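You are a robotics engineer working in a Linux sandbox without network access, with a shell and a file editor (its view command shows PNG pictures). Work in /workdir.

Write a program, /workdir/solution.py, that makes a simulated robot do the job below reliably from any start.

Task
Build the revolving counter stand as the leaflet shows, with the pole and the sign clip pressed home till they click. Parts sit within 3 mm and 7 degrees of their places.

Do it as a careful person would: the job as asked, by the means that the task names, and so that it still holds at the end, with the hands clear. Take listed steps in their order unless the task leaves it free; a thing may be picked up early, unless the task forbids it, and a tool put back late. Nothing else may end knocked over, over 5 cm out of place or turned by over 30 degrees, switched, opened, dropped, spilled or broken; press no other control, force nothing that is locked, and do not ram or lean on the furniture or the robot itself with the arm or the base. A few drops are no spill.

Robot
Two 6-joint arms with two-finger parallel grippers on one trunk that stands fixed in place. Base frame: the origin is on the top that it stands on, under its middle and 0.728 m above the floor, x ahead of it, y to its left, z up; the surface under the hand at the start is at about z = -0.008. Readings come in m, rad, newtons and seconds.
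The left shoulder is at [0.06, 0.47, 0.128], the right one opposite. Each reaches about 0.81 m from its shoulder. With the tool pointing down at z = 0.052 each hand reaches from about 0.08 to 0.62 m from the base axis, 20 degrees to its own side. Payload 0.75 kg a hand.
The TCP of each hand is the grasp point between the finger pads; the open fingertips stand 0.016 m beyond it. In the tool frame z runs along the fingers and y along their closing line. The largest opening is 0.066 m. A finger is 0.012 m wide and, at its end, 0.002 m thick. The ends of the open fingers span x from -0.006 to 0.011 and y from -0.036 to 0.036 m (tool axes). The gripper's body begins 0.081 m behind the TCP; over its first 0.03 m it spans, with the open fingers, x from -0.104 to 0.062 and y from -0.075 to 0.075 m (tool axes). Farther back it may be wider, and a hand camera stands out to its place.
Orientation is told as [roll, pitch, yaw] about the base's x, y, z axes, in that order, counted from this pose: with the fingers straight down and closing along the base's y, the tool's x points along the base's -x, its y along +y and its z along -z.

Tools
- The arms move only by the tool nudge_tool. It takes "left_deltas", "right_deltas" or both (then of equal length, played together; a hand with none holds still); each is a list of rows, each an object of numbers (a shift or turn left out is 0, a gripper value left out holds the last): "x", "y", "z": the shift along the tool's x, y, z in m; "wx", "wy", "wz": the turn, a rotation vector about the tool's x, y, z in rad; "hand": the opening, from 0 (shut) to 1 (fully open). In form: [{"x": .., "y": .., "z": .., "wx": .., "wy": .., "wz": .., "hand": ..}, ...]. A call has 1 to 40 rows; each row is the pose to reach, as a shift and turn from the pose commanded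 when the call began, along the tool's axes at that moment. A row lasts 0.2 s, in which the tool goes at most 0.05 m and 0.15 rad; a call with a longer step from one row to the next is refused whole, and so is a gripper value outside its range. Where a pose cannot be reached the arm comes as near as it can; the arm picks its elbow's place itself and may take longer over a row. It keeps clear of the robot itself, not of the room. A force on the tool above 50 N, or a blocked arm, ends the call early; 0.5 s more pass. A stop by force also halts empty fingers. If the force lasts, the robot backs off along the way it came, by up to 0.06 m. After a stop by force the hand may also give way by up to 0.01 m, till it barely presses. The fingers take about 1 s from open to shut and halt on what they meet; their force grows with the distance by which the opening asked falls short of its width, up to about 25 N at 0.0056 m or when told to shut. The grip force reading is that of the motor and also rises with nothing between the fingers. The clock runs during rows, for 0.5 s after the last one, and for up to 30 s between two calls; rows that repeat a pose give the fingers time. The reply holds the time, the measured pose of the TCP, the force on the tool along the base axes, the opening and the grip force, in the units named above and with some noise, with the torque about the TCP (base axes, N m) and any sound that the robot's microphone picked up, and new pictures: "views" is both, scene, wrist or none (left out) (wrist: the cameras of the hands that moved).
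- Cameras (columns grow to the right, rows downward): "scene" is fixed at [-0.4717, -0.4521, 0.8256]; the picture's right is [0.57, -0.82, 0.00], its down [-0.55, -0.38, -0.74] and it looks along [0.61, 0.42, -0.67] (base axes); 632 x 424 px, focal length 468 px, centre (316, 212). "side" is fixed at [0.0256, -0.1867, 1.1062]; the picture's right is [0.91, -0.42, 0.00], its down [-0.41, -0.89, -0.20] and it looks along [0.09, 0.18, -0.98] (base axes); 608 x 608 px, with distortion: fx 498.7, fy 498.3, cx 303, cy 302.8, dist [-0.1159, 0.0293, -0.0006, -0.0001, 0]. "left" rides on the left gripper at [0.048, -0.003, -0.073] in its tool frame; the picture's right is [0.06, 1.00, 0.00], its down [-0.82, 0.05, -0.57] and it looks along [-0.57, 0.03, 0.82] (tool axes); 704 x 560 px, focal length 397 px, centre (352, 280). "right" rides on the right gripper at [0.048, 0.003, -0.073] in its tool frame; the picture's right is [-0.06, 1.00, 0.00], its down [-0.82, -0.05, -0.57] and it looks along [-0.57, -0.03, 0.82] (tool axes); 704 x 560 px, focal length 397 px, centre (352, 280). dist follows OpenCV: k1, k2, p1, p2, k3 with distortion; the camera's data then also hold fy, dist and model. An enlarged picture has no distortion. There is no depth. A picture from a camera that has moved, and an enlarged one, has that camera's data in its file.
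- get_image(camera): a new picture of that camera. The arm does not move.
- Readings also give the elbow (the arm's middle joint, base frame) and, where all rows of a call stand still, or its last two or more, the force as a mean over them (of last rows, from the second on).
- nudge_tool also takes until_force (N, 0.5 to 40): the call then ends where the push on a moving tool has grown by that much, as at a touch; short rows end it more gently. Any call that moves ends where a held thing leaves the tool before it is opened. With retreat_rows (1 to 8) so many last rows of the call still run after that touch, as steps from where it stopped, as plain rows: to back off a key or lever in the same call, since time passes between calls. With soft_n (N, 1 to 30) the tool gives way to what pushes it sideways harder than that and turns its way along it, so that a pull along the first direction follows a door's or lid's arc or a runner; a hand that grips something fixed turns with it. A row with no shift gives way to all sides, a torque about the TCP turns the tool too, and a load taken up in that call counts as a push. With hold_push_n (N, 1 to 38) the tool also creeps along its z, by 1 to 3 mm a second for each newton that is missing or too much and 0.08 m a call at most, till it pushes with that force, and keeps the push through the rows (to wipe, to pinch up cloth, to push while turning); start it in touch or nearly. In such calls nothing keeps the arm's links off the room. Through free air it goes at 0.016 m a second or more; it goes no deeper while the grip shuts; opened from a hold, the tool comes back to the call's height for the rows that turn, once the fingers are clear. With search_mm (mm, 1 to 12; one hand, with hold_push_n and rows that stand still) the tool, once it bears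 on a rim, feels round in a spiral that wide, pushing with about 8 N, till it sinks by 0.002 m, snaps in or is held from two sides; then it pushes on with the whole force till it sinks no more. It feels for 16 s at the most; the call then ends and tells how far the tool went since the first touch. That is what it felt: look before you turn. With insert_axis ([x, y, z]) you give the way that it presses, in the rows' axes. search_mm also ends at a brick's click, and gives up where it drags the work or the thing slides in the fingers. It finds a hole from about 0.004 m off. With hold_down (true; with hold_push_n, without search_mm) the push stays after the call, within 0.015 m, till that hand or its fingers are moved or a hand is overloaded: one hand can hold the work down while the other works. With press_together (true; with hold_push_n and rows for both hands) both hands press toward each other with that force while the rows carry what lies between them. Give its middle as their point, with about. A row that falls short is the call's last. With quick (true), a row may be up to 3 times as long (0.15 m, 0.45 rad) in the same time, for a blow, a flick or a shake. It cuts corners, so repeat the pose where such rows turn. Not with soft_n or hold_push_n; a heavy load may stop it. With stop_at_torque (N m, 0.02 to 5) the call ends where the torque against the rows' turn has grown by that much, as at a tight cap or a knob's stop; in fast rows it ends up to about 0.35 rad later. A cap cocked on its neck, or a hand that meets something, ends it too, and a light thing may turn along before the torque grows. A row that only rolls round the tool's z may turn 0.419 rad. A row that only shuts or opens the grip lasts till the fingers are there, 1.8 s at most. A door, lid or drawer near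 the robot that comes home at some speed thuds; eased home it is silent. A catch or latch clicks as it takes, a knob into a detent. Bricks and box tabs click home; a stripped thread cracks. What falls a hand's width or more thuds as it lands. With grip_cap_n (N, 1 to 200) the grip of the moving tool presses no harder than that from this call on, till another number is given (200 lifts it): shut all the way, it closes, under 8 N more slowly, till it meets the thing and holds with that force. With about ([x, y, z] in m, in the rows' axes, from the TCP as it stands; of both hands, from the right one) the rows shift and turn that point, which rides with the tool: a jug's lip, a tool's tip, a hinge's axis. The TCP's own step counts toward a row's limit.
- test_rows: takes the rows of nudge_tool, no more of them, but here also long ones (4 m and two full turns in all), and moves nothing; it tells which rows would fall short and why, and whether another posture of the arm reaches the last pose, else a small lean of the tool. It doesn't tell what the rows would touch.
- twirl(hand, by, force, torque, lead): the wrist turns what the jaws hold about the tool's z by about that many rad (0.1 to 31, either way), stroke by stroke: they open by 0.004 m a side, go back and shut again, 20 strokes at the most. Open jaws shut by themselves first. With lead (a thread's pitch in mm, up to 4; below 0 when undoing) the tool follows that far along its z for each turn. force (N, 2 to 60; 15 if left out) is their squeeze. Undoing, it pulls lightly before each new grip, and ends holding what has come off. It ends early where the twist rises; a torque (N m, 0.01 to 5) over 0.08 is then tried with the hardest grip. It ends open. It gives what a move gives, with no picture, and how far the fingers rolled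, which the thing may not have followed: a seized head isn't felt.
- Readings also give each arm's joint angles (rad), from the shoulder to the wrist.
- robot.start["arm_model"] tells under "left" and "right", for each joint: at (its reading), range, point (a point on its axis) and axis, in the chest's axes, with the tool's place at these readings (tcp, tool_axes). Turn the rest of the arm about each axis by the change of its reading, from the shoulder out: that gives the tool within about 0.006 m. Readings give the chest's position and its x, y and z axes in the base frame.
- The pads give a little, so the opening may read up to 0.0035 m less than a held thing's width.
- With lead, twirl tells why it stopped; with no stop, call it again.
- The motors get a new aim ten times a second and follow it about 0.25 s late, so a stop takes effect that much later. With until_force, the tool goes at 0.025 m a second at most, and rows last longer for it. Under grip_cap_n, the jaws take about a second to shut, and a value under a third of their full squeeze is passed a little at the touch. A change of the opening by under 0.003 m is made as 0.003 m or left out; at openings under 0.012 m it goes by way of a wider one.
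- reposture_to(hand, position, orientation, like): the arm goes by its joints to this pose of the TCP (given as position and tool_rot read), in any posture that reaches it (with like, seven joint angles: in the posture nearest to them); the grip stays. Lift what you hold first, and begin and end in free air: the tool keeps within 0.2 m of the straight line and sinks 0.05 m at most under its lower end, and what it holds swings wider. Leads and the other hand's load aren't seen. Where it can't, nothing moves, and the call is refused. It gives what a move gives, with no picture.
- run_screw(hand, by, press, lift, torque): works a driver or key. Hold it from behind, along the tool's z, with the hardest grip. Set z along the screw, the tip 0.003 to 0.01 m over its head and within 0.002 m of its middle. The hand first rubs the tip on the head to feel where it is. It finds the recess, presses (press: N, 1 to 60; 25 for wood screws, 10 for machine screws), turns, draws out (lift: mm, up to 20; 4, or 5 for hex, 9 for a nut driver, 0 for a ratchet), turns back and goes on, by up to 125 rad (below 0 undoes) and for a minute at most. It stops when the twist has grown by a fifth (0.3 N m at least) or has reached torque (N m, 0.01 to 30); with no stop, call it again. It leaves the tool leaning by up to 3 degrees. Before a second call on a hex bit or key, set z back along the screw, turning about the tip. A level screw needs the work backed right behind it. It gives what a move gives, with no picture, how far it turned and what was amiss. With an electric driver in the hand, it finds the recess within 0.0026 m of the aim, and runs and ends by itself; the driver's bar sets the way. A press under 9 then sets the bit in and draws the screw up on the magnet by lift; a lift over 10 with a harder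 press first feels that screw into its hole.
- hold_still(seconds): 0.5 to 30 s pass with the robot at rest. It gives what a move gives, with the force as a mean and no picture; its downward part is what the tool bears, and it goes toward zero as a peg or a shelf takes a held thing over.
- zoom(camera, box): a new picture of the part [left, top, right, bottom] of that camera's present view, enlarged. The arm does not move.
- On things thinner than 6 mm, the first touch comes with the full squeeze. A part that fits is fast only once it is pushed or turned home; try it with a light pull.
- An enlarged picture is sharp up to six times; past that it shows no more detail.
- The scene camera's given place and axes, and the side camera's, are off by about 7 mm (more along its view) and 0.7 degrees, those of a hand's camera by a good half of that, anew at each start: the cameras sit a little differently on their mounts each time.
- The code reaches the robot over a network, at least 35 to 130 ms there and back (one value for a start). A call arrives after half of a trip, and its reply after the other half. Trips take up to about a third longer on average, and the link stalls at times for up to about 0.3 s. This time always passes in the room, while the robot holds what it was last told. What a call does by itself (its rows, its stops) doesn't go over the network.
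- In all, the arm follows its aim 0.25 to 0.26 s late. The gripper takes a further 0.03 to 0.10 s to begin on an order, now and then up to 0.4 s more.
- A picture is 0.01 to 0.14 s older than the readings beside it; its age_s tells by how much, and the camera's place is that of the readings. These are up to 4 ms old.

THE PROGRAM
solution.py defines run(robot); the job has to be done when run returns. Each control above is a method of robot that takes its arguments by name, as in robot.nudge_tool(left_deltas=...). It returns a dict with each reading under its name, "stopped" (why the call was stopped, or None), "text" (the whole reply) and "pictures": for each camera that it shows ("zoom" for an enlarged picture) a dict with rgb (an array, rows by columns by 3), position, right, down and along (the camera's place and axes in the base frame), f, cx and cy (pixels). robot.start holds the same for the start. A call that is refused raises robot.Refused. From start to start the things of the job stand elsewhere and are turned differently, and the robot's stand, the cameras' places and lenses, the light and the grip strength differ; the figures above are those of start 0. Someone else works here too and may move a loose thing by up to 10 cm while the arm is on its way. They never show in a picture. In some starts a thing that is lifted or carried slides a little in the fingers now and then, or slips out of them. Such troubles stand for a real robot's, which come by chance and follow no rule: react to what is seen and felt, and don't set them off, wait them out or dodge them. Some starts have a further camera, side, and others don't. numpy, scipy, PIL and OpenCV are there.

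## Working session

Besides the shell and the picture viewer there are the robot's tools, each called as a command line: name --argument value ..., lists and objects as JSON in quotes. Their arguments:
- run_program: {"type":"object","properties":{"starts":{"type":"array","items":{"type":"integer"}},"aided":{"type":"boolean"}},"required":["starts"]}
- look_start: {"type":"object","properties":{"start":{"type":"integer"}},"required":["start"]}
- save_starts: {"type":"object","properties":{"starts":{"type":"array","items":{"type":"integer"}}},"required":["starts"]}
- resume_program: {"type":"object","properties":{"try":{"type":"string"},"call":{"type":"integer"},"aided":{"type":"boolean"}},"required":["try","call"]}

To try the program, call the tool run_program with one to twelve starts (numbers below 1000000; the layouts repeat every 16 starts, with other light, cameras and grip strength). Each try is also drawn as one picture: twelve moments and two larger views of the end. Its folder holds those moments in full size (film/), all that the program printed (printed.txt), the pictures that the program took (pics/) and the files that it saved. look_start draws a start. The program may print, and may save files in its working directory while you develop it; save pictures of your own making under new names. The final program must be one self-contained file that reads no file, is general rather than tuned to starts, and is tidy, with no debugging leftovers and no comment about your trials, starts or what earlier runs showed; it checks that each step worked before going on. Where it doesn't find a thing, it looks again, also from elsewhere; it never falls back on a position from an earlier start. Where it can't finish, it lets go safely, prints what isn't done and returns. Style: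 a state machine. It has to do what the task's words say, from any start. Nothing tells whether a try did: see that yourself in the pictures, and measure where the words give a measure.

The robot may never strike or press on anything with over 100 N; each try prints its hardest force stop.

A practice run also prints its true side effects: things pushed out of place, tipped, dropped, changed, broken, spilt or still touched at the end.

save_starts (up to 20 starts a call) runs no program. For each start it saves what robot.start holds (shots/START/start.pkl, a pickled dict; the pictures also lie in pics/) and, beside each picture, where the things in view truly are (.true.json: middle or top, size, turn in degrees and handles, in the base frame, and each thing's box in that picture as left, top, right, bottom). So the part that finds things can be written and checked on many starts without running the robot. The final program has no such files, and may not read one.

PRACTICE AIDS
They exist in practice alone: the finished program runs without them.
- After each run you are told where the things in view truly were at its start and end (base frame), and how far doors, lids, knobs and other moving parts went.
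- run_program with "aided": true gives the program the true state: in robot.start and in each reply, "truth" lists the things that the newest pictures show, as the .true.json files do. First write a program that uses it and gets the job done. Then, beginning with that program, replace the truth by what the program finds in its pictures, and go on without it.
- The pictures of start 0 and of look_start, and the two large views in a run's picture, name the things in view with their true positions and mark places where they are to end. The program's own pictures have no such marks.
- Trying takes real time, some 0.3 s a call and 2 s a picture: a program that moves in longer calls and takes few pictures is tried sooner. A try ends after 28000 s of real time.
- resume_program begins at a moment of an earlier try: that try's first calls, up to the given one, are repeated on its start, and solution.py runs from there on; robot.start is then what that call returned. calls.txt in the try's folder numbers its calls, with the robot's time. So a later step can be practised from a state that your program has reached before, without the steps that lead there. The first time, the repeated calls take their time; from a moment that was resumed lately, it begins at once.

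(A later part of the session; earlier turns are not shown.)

```bash
cd /workdir/dev; cat src/s30_vision.py src/s40_chain.py
```

```text
# ---------------------------------------------------------------- fitting shapes to pictures

def ramp(x, low, high):
    return np.clip((x - low) / (high - low), 0, 1)


def colour_fit(rgb):
    """How well colours agree with each of the paints, from 0 to 1, along a new last axis."""
    r, g, b = rgb[..., 0] + 8, rgb[..., 1] + 8, rgb[..., 2] + 8
    top = np.maximum(np.maximum(r, g), b)
    low = np.minimum(np.minimum(r, g), b)
    return np.stack([np.ones_like(r),
                     ramp(r / g / np.maximum(g / b, 1) ** 0.6, 1.14, 1.36),
                     ramp(top, 50, 110) * ramp(low / top, 0.55, 0.75),
                     ramp(-top, -170, -115) * ramp(low / top, 0.5, 0.7),
                     ramp(g / b, 1.5, 2.1) * ramp(g / r, 0.5, 0.62),
                     ramp(r / b, 1.15, 1.45) * ramp(g / r, 0.5, 0.6) * ramp(r / g, 0.95, 1.05),
                     ramp(top, 45, 75)], -1)


class View:
    """A picture and its lens; pose is the camera's place as the robot reads it."""

    def __init__(self, picture):
        self.rgb = picture["rgb"]
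        self.focal = float(picture["f"])
        self.centre = np.array([picture["cx"], picture["cy"]], float) - 0.5
        u, _, v = np.linalg.svd(np.array([picture["right"], picture["down"], picture["along"]], float).T)
        self.pose = frame(u @ v, picture["position"])
        self.size = np.array(self.rgb.shape[1::-1])
        self.smooth = cv2.GaussianBlur(self.rgb.astype(np.float32), (0, 0), 0.8)

    def project(self, points):
        return points[..., :2] / np.maximum(points[..., 2:], 1e-4) * self.focal + self.centre

    def ray(self, pixel):
        xy = (np.asarray(pixel, float) - self.centre) / self.focal
        return np.concatenate([xy, np.ones(xy.shape[:-1] + (1,))], -1)

    def holds(self, pixels, margin=4):
        return np.all((pixels > margin) & (pixels < self.size - 1 - margin), -1)

    def sample(self, pixels):
        grid = pixels.reshape(len(pixels), -1, 2).astype(np.float32)
        values = cv2.remap(self.smooth, grid[..., 0], grid[..., 1], cv2.INTER_LINEAR, borderMode=cv2.BORDER_REPLICATE)
        return values.reshape(pixels.shape[:-1] + (-1,))


class Trace:
    """The visible edge samples of a shape at a pose in the camera's frame, and how they move with that pose."""

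    def __init__(self, view, shape, pose, scale, blockers=()):
        eye = inv(pose)[:3, 3] / scale
        points, tangent, normal, on, rim = shape.outline(eye)
        placed = apply(pose, points * scale)
        on &= placed[:, 2] > 0.02
        index = np.flatnonzero(on)
        index = index[~hidden(points[index], eye, shape.solids)]
        self.unhidden = len(index)
        index = index[view.holds(view.project(placed[index]))]
        index = index[~hidden(placed[index], np.zeros(3), blockers)]
        self.index, self.points, self.rim = index, placed[index], rim[index]
        self.colour, self.weight = shape.samples[index, 14].astype(int), shape.samples[index, 15]
        self.pixels = view.project(self.points)
        along = unit(view.project(self.points + tangent[index] @ pose[:3, :3].T * 1e-5) - self.pixels)
        outward = view.project(self.points + normal[index] @ pose[:3, :3].T * 1e-5) - self.pixels
        across = np.c_[-along[:, 1], along[:, 0]]
        self.along = along
        self.across = across * np.where(np.sum(across * outward, 1) < 0, -1, 1)[:, None]
        shift = np.stack([view.project(self.points + axis * 1e-6) - self.pixels for axis in np.eye(3)], -1) / 1e-6
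        self.motion = np.concatenate([shift, np.cross((self.points - pose[:3, 3])[:, None], shift)], -1)
        self.slope = np.einsum("ni,nij->nj", self.across, self.motion)
        self.pixel_size = self.points[:, 2] / view.focal
        self.blur = np.hypot(0.45, np.where(self.rim, 0.03 * MM, 0.03 * MM + 0.35 * shape.samples[index, 12])
                             / self.pixel_size)

    def edges(self, view, reach):
        """The offsets of the few best edges across each sample within reach pixels, their strengths and merits."""
        steps = np.arange(-reach - 3, reach + 4)
        span = np.clip(0.45 * MM / self.pixel_size, 0.7, 3.0)[:, None, None] * np.arange(-2, 3)[:, None]
        grid = (self.pixels[:, None, None] + steps[:, None, None] * self.across[:, None, None]
                + (span * self.along[:, None])[:, None])
        profile = view.sample(grid).mean(2)
        paint = np.take_along_axis(colour_fit(profile), self.colour[:, None, None], 2)[..., 0]
        level = np.log(profile + 25)
        change = level[:, 2:] - level[:, :-2]
        grey = change.mean(2)
        strength = np.sqrt(grey ** 2 + 2.0 * np.sum((change - grey[..., None]) ** 2, 2))
        left, middle, right = strength[:, 1:-3], strength[:, 2:-2], strength[:, 3:-1]
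        peak = (middle >= left) & (middle > right) & view.holds(grid[:, 3:-3, 2], 1)
        fine = 0.5 * (left - right) / np.minimum(left - 2 * middle + right, -1e-9)
        inside = np.maximum(paint[:, :-6], paint[:, 1:-5])
        value = np.where(peak, middle * (0.25 + 0.75 * inside), 0)
        best = np.argsort(-value, 1)[:, :5]
        offset = np.take_along_axis(steps[3:-3] + np.clip(fine, -0.5, 0.5), best, 1)
        sure = peak * ramp(middle, 0.5 * EDGE_FLOOR, 2.5 * EDGE_FLOOR) * (0.4 + 0.6 * ramp(inside, 0, 0.6))
        return offset, np.take_along_axis(value, best, 1), np.take_along_axis(sure, best, 1)


class Fit:
    """A pose in the camera's frame, what the edges alone tell about it, and the share of the edges that were found."""

    def __init__(self, pose, scale):
        self.pose, self.scale = pose, scale
        self.info = self.pull = None
        self.share, self.count, self.unhidden = 0.0, 0, 0


EDGE_FLOOR = 0.035


def refine(view, shape, pose, scale, prior, prior_cov, screens, windows):
    """Draw the shape's edges onto the picture's edges, in ever narrower windows (pixels)."""
    prior_info, fit = np.linalg.inv(prior_cov), Fit(pose, scale)
    for window in windows:
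        trace = Trace(view, shape, fit.pose, scale, screens)
        if len(trace.index) < 8:
            return Fit(pose, scale)
        width = np.maximum(window, 2.2 * trace.blur)
        offset, value, sure = trace.edges(view, int(2.5 * width.max()) + 1)
        start, step = gap(fit.pose, prior), np.zeros(6)
        for narrowing in (1.0, 1.0, 0.8, 0.6, 0.5):
            miss = offset - (trace.slope @ step)[:, None]
            scope = np.maximum(width * narrowing, 2.0 * trace.blur)
            near = np.exp(-0.5 * (miss / scope[:, None]) ** 2)
            pick = np.argmax(np.sqrt(value) * near, 1)[:, None]
            miss, near, found = (np.take_along_axis(a, pick, 1)[:, 0] for a in (miss, near, sure))
            trust = trace.weight * found * near / (trace.blur ** 2 + (0.25 * scope) ** 2)
            info, pull = trace.slope.T @ (trace.slope * trust[:, None]), trace.slope.T @ (trust * miss)
            change = np.linalg.solve(info + prior_info, pull - prior_info @ (start + step))
            step += change
        agree = found * np.exp(-0.5 * (miss / (2.2 * trace.blur)) ** 2)
        fit.pose, fit.info, fit.pull = stepped(fit.pose, step), info, pull - info @ change
        fit.share, fit.count, fit.unhidden = agree @ trace.weight / trace.weight.sum(), len(agree), trace.unhidden
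    return fit


def edge_maps(view, shrink):
    """Edge strength by direction, and the fit of the paints, in a picture shrunk by a factor."""
    small = cv2.resize(view.smooth, None, fx=1 / shrink, fy=1 / shrink, interpolation=cv2.INTER_AREA)
    level = np.log(small + 25)
    grey = level.mean(2, keepdims=True)
    level = np.concatenate([grey, 1.4 * (level - grey)], 2)
    dx, dy = cv2.Sobel(level, cv2.CV_32F, 1, 0, scale=0.25), cv2.Sobel(level, cv2.CV_32F, 0, 1, scale=0.25)
    xx, yy, xy = np.sum(dx * dx, 2), np.sum(dy * dy, 2), np.sum(dx * dy, 2)
    direction = 0.5 * np.arctan2(2 * xy, xx - yy)
    strength = (xx + yy) / (xx + yy + (2.5 * EDGE_FLOOR) ** 2)
    maps = [cv2.GaussianBlur(strength * np.maximum(np.cos(2 * direction - k * np.pi / 4), 0) ** 2, (0, 0), 0.9)
            for k in range(8)]
    return np.array(maps), np.moveaxis(colour_fit(small), -1, 0)


def overlay_score(trace, chosen, pixels, maps, shrink):
    """How well the chosen samples overlie edges of their direction and colour, for each set of their places."""
    (edges, paints), across = maps, trace.across[chosen]
    weight = trace.weight[chosen] * np.where(trace.rim[chosen], 1, 0.6)
    bins = np.round(np.arctan2(across[:, 1], across[:, 0]) * 8 / np.pi).astype(int) % 8
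    spots, limit = (pixels + 0.5) / shrink - 0.5, np.array(edges.shape[:0:-1]) - 1
    at = np.clip(np.round(spots).astype(int), 0, limit)
    inner = np.clip(np.round(spots - 1.2 * across).astype(int), 0, limit)
    value = edges[bins, at[..., 1], at[..., 0]] * (0.3 + 0.7 * paints[trace.colour[chosen], inner[..., 1], inner[..., 0]])
    return value @ weight / weight.sum()


def search(view, shape, guess, scale, cov, screens):
    """The few poses around a guess at which the shape's edges best overlie the picture's, and how coarsely."""
    trace = Trace(view, shape, guess, scale, screens)
    if len(trace.index) < 8:
        return [], 1
    root = np.linalg.cholesky(cov)
    chosen = np.unique(np.linspace(0, len(trace.index) - 1, 120).astype(int))
    motion = trace.motion[chosen] @ root
    effect = np.einsum("nij,nik->jk", motion, motion) / len(chosen)
    shrink = float(np.clip(np.sqrt(np.trace(effect) / 2) / 5, 1, max(1, np.ptp(trace.pixels, axis=0).max() / 45)))
    maps = edge_maps(view, shrink)
    sizes, axes = np.linalg.eigh(effect / shrink ** 2)
    sizes = np.sqrt(np.maximum(sizes, 1e-9))
    random = np.random.default_rng(1)
    draws = np.vstack([np.zeros(6), 1.3 * random.standard_normal((4000, 6))])
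    for width, count in ((2.0, 40), (1.2, 24), (0.7, 12), (0.4, 8), (0, 3)):
        pixels = trace.pixels[chosen] + (draws @ motion.reshape(-1, 6).T).reshape(len(draws), -1, 2)
        scores = overlay_score(trace, chosen, pixels, maps, shrink) - 0.002 * np.sum(draws ** 2, 1)
        pool, leaders = draws[np.argsort(-scores)[:600]], []
        while len(pool) and len(leaders) < count:
            leaders.append(pool[0])
            pool = pool[np.linalg.norm((pool - pool[0]) @ axes * sizes, axis=1) > 2.0]
        leaders = np.array(leaders)
        jitter = random.standard_normal((len(leaders), 1500 // count, 6)) * np.minimum(width / sizes, 0.7)
        draws = np.vstack([leaders, (leaders[:, None] + jitter @ axes.T).reshape(-1, 6)])
    return [stepped(guess, root @ draw) for draw in leaders], shrink


def locate(view, shape, guess, scale, cov, screens=()):
    """Search around the guess, and refine the best finds."""
    poses, shrink = search(view, shape, guess, scale, cov, screens)
    windows = [w for w in (2.5 * shrink, 1.5 * shrink, shrink) if w > 2] + [2, 1.5]
    fits = [refine(view, shape, pose, scale, guess, cov, screens, windows) for pose in poses + [guess]]
    return max(fits, key=lambda fit: fit.share - 0.004 * gap(fit.pose, guess) @ np.linalg.solve(cov, gap(fit.pose, guess)))


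# ---------------------------------------------------------------- kinematics

def spin(axis, angles):
    """Rotations about the y (1) or z (2) axis, for any array of angles."""
    i, j = (axis + 1) % 3, (axis + 2) % 3
    result = np.zeros(np.shape(angles) + (3, 3))
    result[..., axis, axis] = 1
    result[..., i, i] = result[..., j, j] = np.cos(angles)
    result[..., j, i] = np.sin(angles)
    result[..., i, j] = -result[..., j, i]
    return result


class Chain:
    """An arm with a turning base, shoulder, elbow and three-axis wrist; stretched straight up at zero angles."""

    AXES = (2, 1, 1, 2, 1, 2)

    def __init__(self, start, side):
        model = start["arm_model"][side]
        self.slots = [k for k, axis in enumerate(model["axis"]) if np.any(axis)]
        axis, point, at, limits = (np.array(model[key])[self.slots] for key in ("axis", "point", "at", "range"))
        forearm, hand = point[4] - point[2], np.array(model["tcp"]) - point[4]
        self.signs = np.sign([axis[0] @ EZ, 1, 1, axis[3] @ forearm, 1, axis[5] @ hand])
        self.low, self.high = np.sort(limits * self.signs[:, None], 1).T
        self.shoulder = point[1] + np.round(start["chest position"], 3)
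        self.upper = (spin(2, self.signs[0] * at[0]) @ spin(1, at[1])).T @ (point[2] - point[1]) * [1, 0, 1]
        self.forearm, self.hand = np.linalg.norm(forearm), np.linalg.norm(hand)

    def links(self, q):
        """The axes of the six links, and the elbow, the wrist and the TCP; q may be an array of postures."""
        axes = [spin(2, q[..., 0])]
        for k in range(1, 6):
            axes.append(axes[-1] @ spin(self.AXES[k], q[..., k]))
        elbow = self.shoulder + axes[1] @ self.upper
        wrist = elbow + axes[2][..., 2] * self.forearm
        return axes, elbow, wrist, wrist + axes[5][..., 2] * self.hand

    def pose(self, q):
        axes, _, _, tcp = self.links(q)
        return frame(axes[5], tcp)

    def joints(self, q):
        """The direction of each joint's axis and a point on it."""
        axes, elbow, wrist, _ = self.links(q)
        return (np.array([a[:, k] for a, k in zip(axes, self.AXES)]),
                np.array([self.shoulder, self.shoulder, elbow, wrist, wrist, wrist]))

    def jacobian(self, q, point):
        axes, origins = self.joints(q)
        return np.vstack([np.cross(axes, point - origins).T, axes.T])

    def weight_torque(self, q):
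        """Roughly the torque of the arm's own weight about each joint."""
        axes, origins = self.joints(q)
        centres = ((origins[1] + origins[2]) / 2, (origins[2] + origins[3]) / 2, origins[3] + 0.35 * self.hand * axes[5])
        torque = np.zeros(6)
        for centre, weight, joints in zip(centres, (8.0, 8.0, 11.0), (2, 3, 5)):
            torque[:joints] += np.sum(np.cross(centre - origins, -weight * EZ) * axes, 1)[:joints]
        return torque

    def solve(self, pose, near=None):
        """The elbow-up posture for a tool pose, its wrist bent like that of near; None where it is out of reach."""
        wrist = pose[:3, 3] - pose[:3, 2] * self.hand - self.shoulder
        upper, span = np.linalg.norm(self.upper), np.linalg.norm(wrist)
        bend = (span ** 2 - upper ** 2 - self.forearm ** 2) / (2 * upper * self.forearm)
        if abs(bend) > 1:
            return None
        bend, offset = np.arccos(bend), np.arctan2(self.upper[0], self.upper[2])
        lean = np.arctan2(np.hypot(*wrist[:2]), wrist[2]) - np.arctan2(self.forearm * np.sin(bend),
                                                                      upper + self.forearm * np.cos(bend))
        q = np.array([heading(wrist), lean - offset, bend + offset, 0, 0, 0])
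        rest = (spin(2, q[0]) @ spin(1, q[1] + q[2])).T @ pose[:3, :3]
        q[3:] = heading(rest[:, 2]), np.arccos(np.clip(rest[2, 2], -1, 1)), np.arctan2(rest[2, 1], -rest[2, 0])
        flipped = np.r_[q[:3], wrap(q[3] + np.pi), -q[4], wrap(q[5] + np.pi)]
        return min(q, flipped, key=lambda each: np.linalg.norm(each[3:] - (EY if near is None else near[3:])))

    def solve_path(self, poses, near=None):
        """Postures for tool poses in a row, or None where one is out of reach."""
        postures = []
        for pose in poses:
            near = self.solve(pose, near)
            if near is None:
                return None
            postures.append(near)
        return postures

    def slack(self, q):
        """The least angle left to a joint's stop, a stretched elbow or a straight wrist."""
        return min((q - self.low).min(), (self.high - q).min(), q[2] - 0.55, abs(q[4]) - 0.15)
```

```bash
cd /workdir/dev; cat src/s50_belief.py src/s55_arm.py src/s60_plan.py
```

```text
# ---------------------------------------------------------------- what the robot believes

class Belief:
    """One Kalman filter over the things' poses, their common scale, the joints' errors and the cameras' mounts."""

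    def __init__(self):
        self.cov, self.members = np.zeros((1, 1)) + 0.05 ** 2, []
        self.scale = 1.0

    def enrol(self, member, size):
        count = len(self.cov)
        self.cov = np.pad(self.cov, (0, size))
        self.members.append(member)
        return slice(count, count + size)

    def reset(self, slot, cov):
        self.cov[slot, :] = self.cov[:, slot] = 0
        self.cov[slot, slot] = cov

    def relation(self, node, other):
        """The node's pose in the frame of another, and how that pose changes with the state."""
        pose, base = node.pose, other.pose
        slope = np.kron(np.eye(2), base[:3, :3].T) @ (node.motion(pose[:3, 3]) - other.motion(pose[:3, 3]))
        return inv(base) @ pose, slope

    def doubt(self, node, other):
        slope = self.relation(node, other)[1]
        return slope @ self.cov @ slope.T

    def expected(self, node, camera, scale):
        """Where a shape drawn at the given scale would seem to be; the fingers have no kind and no scale."""
        pose, slope = self.relation(node, camera)
        if node.kind:
            pose[:3, 3] *= scale / self.scale
            slope[:3, 0] -= pose[:3, 3]
        return pose, slope

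    def weigh(self, node, camera, fit):
        """A fit as information and pull, tempered by what a model of edges cannot know."""
        pose, slope = self.expected(node, camera, fit.scale)
        ray, distance = unit(pose[:3, 3]), np.linalg.norm(pose[:3, 3])
        floor = spread(0.05 + 0.6 * distance, 0.25)
        floor[:3, :3] += np.outer(ray, ray) * (0.004 * distance) ** 2
        temper = np.linalg.inv(6 * np.eye(6) + fit.info @ floor)
        return slope, temper @ fit.info, temper @ (fit.info @ gap(fit.pose, pose) + fit.pull)

    def surprise(self, node, camera, fit):
        """About how many standard deviations the fit lies from what was expected."""
        slope, info, pull = self.weigh(node, camera, fit)
        cov = slope @ self.cov @ slope.T
        miss = np.linalg.solve(np.eye(6) + info @ cov, pull)
        return float(np.sqrt(max(miss @ cov @ miss, 0)))

    def update(self, node, camera, fit):
        prior, total = self.cov, np.zeros(len(self.cov))
        for _ in range(3):
            slope, info, pull = self.weigh(node, camera, fit)
            gain = prior @ slope.T @ np.linalg.inv(np.eye(6) + info @ slope @ prior @ slope.T)
            change = gain @ (pull + info @ slope @ total) - total
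            total += change
            self.scale *= 1 + change[0]
            for member in self.members:
                member.correct(change[member.slot])
        cov = prior - gain @ info @ slope @ prior
        self.cov = (cov + cov.T) / 2


class Node:
    """A pose, estimated relative to what carries it; slack tells how it may have stirred there unseen."""

    def __init__(self, belief, kind, parent, local, cov, slack=None):
        self.belief, self.kind, self.slot = belief, kind, belief.enrol(self, 6)
        self.attach(parent, local, cov, slack)

    def attach(self, parent, local, cov, slack=None):
        self.parent, self.local, self.slack = parent, local, cov if slack is None else slack
        self.lost = False
        self.belief.reset(self.slot, cov)

    def lineage(self):
        """This thing and the things that bear it."""
        return [self] + (self.parent.lineage() if self.parent.kind else [])

    def loosen(self, times=1.0):
        self.belief.cov[self.slot, self.slot] += self.slack * times ** 2

    def correct(self, change):
        self.local = stepped(self.local, change)

    @property
    def pose(self):
        return self.local if self.parent is None else self.parent.pose @ self.local

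    def motion(self, point):
        """How a point that rides on this node moves, and how the node turns, with the filter's state."""
        if self.parent is None:
            slope, axes = np.zeros((6, len(self.belief.cov))), np.eye(3)
        else:
            slope, axes = self.parent.motion(point), self.parent.pose[:3, :3]
        slope[:, self.slot] = np.block([[axes, np.cross(axes.T, point - self.pose[:3, 3]).T],
                                        [np.zeros((3, 3)), axes]])
        return slope


class Camera(Node):
    """The camera on an arm's hand."""

    def __init__(self, arm):
        self.link, self.name, self.lens = arm.link, arm.side, View(arm.link.start["pictures"][arm.side])
        mount = inv(arm.chain.pose(arm.motors)) @ self.lens.pose
        super().__init__(arm.belief, None, arm, mount, turned_spread(spread((2.5, 2.5, 5), 0.3), mount[:3, :3]))

    def picture(self, point=None):
        """A new picture; where a point is given, it is enlarged around that."""
        lens = self.lens
        if point is not None:
            spot = apply(inv(self.pose), point)
            size = lens.size * (0.56 + 0.044 / max(spot[2], 1e-3)) * lens.focal / lens.size[1]
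            if size[0] < 0.85 * lens.size[0]:
                corner = np.clip(lens.project(spot) - size / 2, 0, lens.size - size)
                box = np.r_[corner, corner + size].astype(int).tolist()
                return View(self.link.call("zoom", camera=self.name, box=box)["pictures"]["zoom"])
        return View(self.link.call("get_image", camera=self.name)["pictures"][self.name])


# ---------------------------------------------------------------- driving a soft arm

FULL_OPENING = 0.066
SLIP = np.array([2.6, 4.0, 4.5, 7.5, 6.0, 4.5]) * 1e-3
SCATTER = np.array([1.2, 2.0, 2.0, 2.0, 2.2, 2.0]) * 1e-3
STIFFNESS = np.array([270.0, 270.0, 230.0, 70.0, 110.0, 35.0])
PLAY = np.array([1.0, 1.2, 1.2, 2.0, 2.0, 2.5]) * 1e-3


class Setback(Exception):
    """A step did not work out."""


class Link:
    """The robot's controls, with refusals turned into setbacks; notes when something is heard to click."""

    def __init__(self, robot):
        self.robot, self.start, self.clicked = robot, robot.start, False

    def call(self, control, **arguments):
        try:
            reply = getattr(self.robot, control)(**arguments)
        except self.robot.Refused as refusal:
            raise Setback(f"{control} was refused: {refusal}") from None
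        self.clicked |= any(sound in str(reply.get("heard")) for sound in ("click", "snap"))
        return reply


class Arm:
    """One arm. Postures are the links' true angles: the motors' readings plus errors that the filter learns."""

    def __init__(self, link, side, belief):
        self.link, self.side, self.belief, self.chain = link, side, belief, Chain(link.start, side)
        self.slot, self.terms = belief.enrol(self, 18), np.zeros((3, 6))
        belief.reset(self.slot, np.diag(np.r_[np.full(6, 1.8 * DEG), np.array([0, 1.5, 1.5, 12, 12, 0]) * 1e-3,
                                              PLAY] ** 2))
        self.motors = self.command = self.held = self.kind = None
        self.learned, self.synchronised = np.zeros((3, 6)), False
        self.read(link.start)
        self.camera = Camera(self)

    # the arm as a member of the filter

    def errors(self, q):
        return self.terms[0] + self.terms[1] * self.chain.weight_torque(q) + self.terms[2]

    def correct(self, change):
        self.terms += change.reshape(3, 6)

    @property
    def posture(self):
        return self.motors + self.errors(self.motors)

    @property
    def pose(self):
        return self.chain.pose(self.posture)

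    def motion(self, point):
        slope, jacobian = np.zeros((6, len(self.belief.cov))), self.chain.jacobian(self.posture, point)
        slope[:, self.slot] = np.hstack([jacobian, jacobian * self.chain.weight_torque(self.motors), jacobian])
        return slope

    def loosen(self, times, kept=1.0):
        """Allow for new errors of the joints, and forget a share of the old ones."""
        play, cov = slice(self.slot.stop - 6, self.slot.stop), self.belief.cov
        self.terms[2] *= kept
        cov[play, :] *= kept
        cov[:, play] *= kept
        cov[play, play] += np.diag(PLAY * times) ** 2

    def read(self, reply):
        """Take in a reply: the coarse joint readings are refined by the finer reading of the tool's pose."""
        side = self.side
        q = np.array(reply[side + "_joint angles"])[self.chain.slots] * self.chain.signs
        told = frame(Rotation.from_euler("xyz", reply[side + "_tool_rot"]).as_matrix() @ TOOL_DOWN,
                     reply[side + "_position"])
        pose, trust = self.chain.pose(q), np.array([5, 5, 5, 0.5, 0.5, 0.5]) ** 2
        jacobian = self.chain.jacobian(q, pose[:3, 3])
        q = q + np.linalg.solve(jacobian.T * trust @ jacobian + np.eye(6), jacobian.T * trust @ gap(told, pose))
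        if self.motors is not None:
            kept = np.exp(-np.abs(q - self.motors).sum() / 1.5)
            self.loosen(np.sqrt(1 - kept ** 2), kept)
        self.motors, self.opening = q, reply[side + "_width"]
        self.force = np.array(reply[side + "_contact_force"])

    # moving

    def lag(self, q, way):
        """How far a motor's aim must lead for it to come to rest at q, moving the given way (or not at all)."""
        torque = self.chain.weight_torque(q)
        sag = np.array([0, -2.86, -1.47, -7.5, -2.6, 0]) * torque
        friction = np.array([2.9, 7.55, 6.24, 2.6, 5.4, 3.7]) + np.array([0, 1.37, 0.4, 0, 0, 0]) * np.abs(torque)
        return (sag + way * friction) * 1e-3 + self.learned[way.astype(int), np.arange(6)]

    def synchronise(self):
        """Give the motors an aim that is known, right where the arm stands."""
        command = self.motors + self.lag(self.motors, np.zeros(6))
        pose, like = self.chain.pose(command), np.zeros(7)
        like[self.chain.slots] = command * self.chain.signs
        turn = Rotation.from_matrix(pose[:3, :3] @ TOOL_DOWN).as_euler("xyz")
        self.read(self.link.call("reposture_to", hand=self.side, position=pose[:3, 3].tolist(),
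                                 orientation=turn.tolist(), like=like.tolist()))
        self.command, self.synchronised = command, True

    def send(self, commands, opening=None):
        """Play aims for the motors, one a row, with rows put in where a step would be too long."""
        queue = []
        for before, after in zip([self.command] + list(commands), commands):
            step = gap(self.chain.pose(after), self.chain.pose(before))
            count = int(max(np.linalg.norm(step[:3]) / 0.045, np.linalg.norm(step[3:]) / 0.135)) + 1
            queue += list(np.linspace(before, after, count + 1)[1:])
        while queue:
            origin, rows = inv(self.chain.pose(self.command)), []
            while queue and len(rows) < 40:
                step = gap(origin @ self.chain.pose(queue[0]), np.eye(4))
                if np.linalg.norm(step[3:]) > 2.8:
                    break
                rows.append(dict(zip(("x", "y", "z", "wx", "wy", "wz"), step.tolist())))
                if opening is not None:
                    rows[-1]["hand"] = min(opening / FULL_OPENING, 1.0)
                last = queue.pop(0)
            reply = self.link.call("nudge_tool", **{self.side + "_deltas": rows})
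            self.read(reply)
            self.command = last
            if reply["stopped"] or "out of reach" in reply["text"] or np.abs(last - self.motors).max() > 0.5:
                self.command, self.synchronised = self.motors, False
                if "now the measured one" not in reply["text"]:
                    self.synchronise()
                raise Setback(f"the {self.side} arm was {reply['stopped'] or 'short of its aim'}")

    def learn(self, way, before):
        rest = self.command - self.motors - self.lag(self.motors, way)
        stuck = np.abs(self.motors - before) < 1.2e-3
        change = np.clip(np.where(stuck, way * 1e-3, 0.3 * rest), -2e-3, 2e-3) * np.abs(way)
        self.learned[way.astype(int), np.arange(6)] += change
        self.learned[1:] = np.clip(self.learned[1:], -8e-3, 8e-3)
        self.learned[0] = self.learned[1:].mean(0)

    def follow(self, postures, opening=None, free=True):
        """Go through postures, one a row, leading each joint by its friction."""
        before = anchor = self.motors
        way, commands = np.zeros(6), []
        for posture in postures:
            q = posture - self.errors(posture - self.terms[0])
            going = (np.abs(q - anchor) > 0.6 * SLIP) | ((q - anchor) * way > 0)
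            way, anchor = np.where(going, np.sign(q - anchor), way), np.where(going, q, anchor)
            commands.append(anchor + self.lag(q, way))
        self.send(commands, opening)
        if free:
            self.learn(way * (np.abs(anchor - before) > 3 * SLIP), before)

    def travel(self, corners, opening=None, pace=0.032):
        """Go through postures along straight lines in the joints, easing in and out."""
        if not self.synchronised:
            self.synchronise()
        corners = [self.posture] + list(corners)
        dense = np.vstack([np.linspace(a, b, 25)[:-1] for a, b in zip(corners, corners[1:])] + [corners[-1]])
        steps = np.diff(dense, axis=0)
        axes, _, _, tcp = self.chain.links(dense)
        turns = np.linalg.norm(np.diff(axes[5], axis=0), axis=(1, 2)) / np.sqrt(2)
        effort = np.max([np.linalg.norm(np.diff(tcp, axis=0), axis=1) / pace, turns / 0.12,
                         np.abs(steps).max(1) / 0.16], 0)
        clock = np.r_[0, np.cumsum(effort + 1e-9)]
        count = int(clock[-1]) + 3
        rate = np.minimum(np.minimum(np.arange(count) + 1, count - np.arange(count)), 3)
        times = np.cumsum(rate) / rate.sum() * clock[-1]
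        self.follow(np.array([np.interp(times, clock, column) for column in dense.T]).T, opening)

    def reach(self, poses, near=None):
        postures = self.chain.solve_path(poses, near)
        if postures is None or min(map(self.chain.slack, postures)) < -0.1:
            raise Setback(f"a pose is out of the {self.side} arm's reach")
        return postures

    def glide(self, goal, pace=0.012, free=True):
        """Take the tool to a pose along a straight line."""
        start = self.pose
        step = gap(goal, start)
        count = int(max(np.linalg.norm(step[:3]) / pace, np.linalg.norm(step[3:]) / 0.1)) + 1
        poses = [stepped(start, step * k / count) for k in range(1, count + 1)]
        self.follow(self.reach(poses, self.posture), free=free)

    def miss(self, goal, point):
        """The step that a point on the tool, and the tool's turn, still have to make."""
        pose = self.pose
        return np.r_[apply(goal, point) - apply(pose, point), rotvec(goal[:3, :3] @ pose[:3, :3].T)]

    def nudge(self, goal, point, tolerance, push=0.0, free=True):
        """One small step toward a pose. Joints break loose in jumps, so only those move that are worth the risk."""
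        q, where = self.motors, apply(self.pose, point)
        jacobian = self.chain.jacobian(self.posture, where)
        scaled, miss = tolerance @ jacobian, tolerance @ self.miss(goal, point)
        best, lowest = None, np.inf
        for code in range(1, 64):
            chosen = np.array([code >> k & 1 for k in range(6)], bool)
            step, loose = np.zeros(6), chosen.copy()
            while loose.any():
                step[loose] = 0
                step[loose] = np.linalg.solve(scaled[:, loose].T @ scaled[:, loose] + 900 * np.eye(loose.sum()),
                                              scaled[:, loose].T @ (miss - scaled @ step))
                k = np.argmin(np.where(loose, np.abs(step) / SLIP, np.inf))
                if abs(step[k]) >= SLIP[k]:
                    break
                step[k], loose[k] = np.copysign(SLIP[k], step[k]), False
            cost = np.sum((miss - scaled @ step) ** 2) + 0.5 * np.sum((scaled * SCATTER * chosen) ** 2)
            if cost < lowest:
                best, lowest = step, cost
        load = jacobian[:3].T @ (-EZ * push) / STIFFNESS
        way = np.sign(np.where((best == 0) & (np.abs(load) > SLIP), load, best))
        self.send([q + best + self.lag(q + best, way) + load])
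        if free:
            self.learn(way, q)

    def settle(self, goal, point, tolerance, tries=8):
        """Nudge until the pose is met within the tolerances, which widen a little with each try."""
        for k in range(tries):
            if np.abs(tolerance @ self.miss(goal, point)).max() < 1 + 0.6 * k / tries:
                return
            self.nudge(goal, point, tolerance)

    def fingers(self, opening):
        self.send([self.command], opening)


# ---------------------------------------------------------------- keeping clear

def lump(pose, centre, half, radius):
    """A rounded box as an obstacle."""
    return pose[:3, :3], apply(pose, centre), np.array(half, float), radius


def bar(a, b, radius):
    a, b = np.array(a, float), np.array(b, float)
    return lump(frame(turn_onto(EZ, b - a), (a + b) / 2), (0, 0, 0), EZ * np.linalg.norm(b - a) / 2, radius)


def hand_balls(opening):
    """Balls (x, y, z, radius) that enclose the gripper in the tool's frame."""
    balls = [(0, 0, -200, 42), (0, 0, -165, 38), (0, 0, -130, 38), (-78, 0, -108, 33), (-42, 0, -115, 33),
             (51, 0, -80, 14), (32, 0, -100, 24), (0, 50, -100, 28), (0, -50, -100, 28)]
    for back, radius in ((76, 24), (50, 17), (30, 12), (15, 8), (4, 5)):
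        balls += [(3.4 - 0.07 * back, side * (opening / MM / 2 + 1 + 0.26 * back), 16 - back, radius)
                  for side in (-1, 1)]
    return np.array(balls) * MM


def load_balls(kind, local, scale):
    """Balls that enclose a held thing, in the tool's frame."""
    balls = []
    for centre, half, radius in kind.bulk:
        spans = [np.linspace(-h, h, 1 + int(np.ceil(2 * h / 0.024))) if h > 0.004 else [0] for h in half]
        points = centre + np.stack(np.meshgrid(*spans), -1).reshape(-1, 3)
        balls.append(np.c_[apply(local, points * scale), np.full(len(points), radius + 0.002)])
    return np.vstack(balls)


def arm_balls(chain, postures, balls):
    """The centres of the balls of the arm's links and of the given ones on the tool, and all their radii."""
    axes, elbow, wrist, tcp = chain.links(postures)
    links = [elbow + (wrist - elbow) * share for share in (0, 0.2, 0.4, 0.6, 0.8)]
    centres = np.concatenate([np.stack(links, -2), tcp[..., None, :] + balls[:, :3] @ np.swapaxes(axes[5], -1, -2)], -2)
    return centres, np.r_[0.05, 0.04, 0.035, 0.04, 0.04, balls[:, 3]]


class Space:
    """The room as one arm has to keep clear of it, with given balls on its tool."""

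    def __init__(self, chain, balls, obstacles, floor):
        self.chain, self.balls, self.obstacles, self.floor = chain, balls, obstacles, floor

    def clearance(self, postures):
        centres, radii = arm_balls(self.chain, np.asarray(postures), self.balls)
        least = centres[..., 2] - self.floor
        for axes, centre, half, radius in self.obstacles:
            beyond = np.maximum(np.abs((centres - centre) @ axes) - half, 0)
            least = np.minimum(least, np.sqrt(np.einsum("...i,...i", beyond, beyond)) - radius)
        return (least - radii).min(-1)

    def route(self, start, goal, random, margin=0.025):
        """Postures to pass on a clear way to the goal: the shortest of many tried, with up to two corners."""
        ends = np.clip(self.clearance([start, goal]) - 0.003, None, margin)
        weights = np.array([0.4, 0.4, 0.35, 0.1, 0.15, 0.05])

        def shortfall(routes, samples):
            shares = np.linspace(0, 1, samples)[:, None]
            postures = routes[:, :-1, None] * (1 - shares) + routes[:, 1:, None] * shares
            needed = np.minimum(ends[0] + 0.25 * np.linalg.norm((postures - start) * weights, axis=-1),
                                ends[1] + 0.25 * np.linalg.norm((postures - goal) * weights, axis=-1))
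            return (np.minimum(needed, margin) - self.clearance(postures)).max((1, 2))

        for shares, width in (([], 0), ([0.5], 0.2), ([0.25, 0.75], 0.2), ([0.15, 0.85], 0.35), ([0.1, 0.9], 0.6)):
            count = 400 if shares else 1
            corners = (start + np.outer(shares, goal - start)
                       + random.standard_normal((count, len(shares), 6)) * width * [0.8, 1, 1, 0.5, 0.8, 0.5])
            corners = np.clip(corners, np.maximum(self.chain.low + 0.08, [-9, -9, 0.6, -9, -9, -9]),
                              self.chain.high - 0.08)
            routes = np.concatenate([np.tile(start, (count, 1, 1)), corners, np.tile(goal, (count, 1, 1))], 1)
            routes = routes[np.argsort(np.linalg.norm(np.diff(routes, axis=1) * weights, axis=2).sum(1))]
            for batch in np.array_split(routes, 1 + count // 50):
                for route in batch[shortfall(batch, 7) < 0]:
                    if shortfall(route[None], 60)[0] < 0:
                        return route[1:]
        raise Setback("no clear way was found")
```

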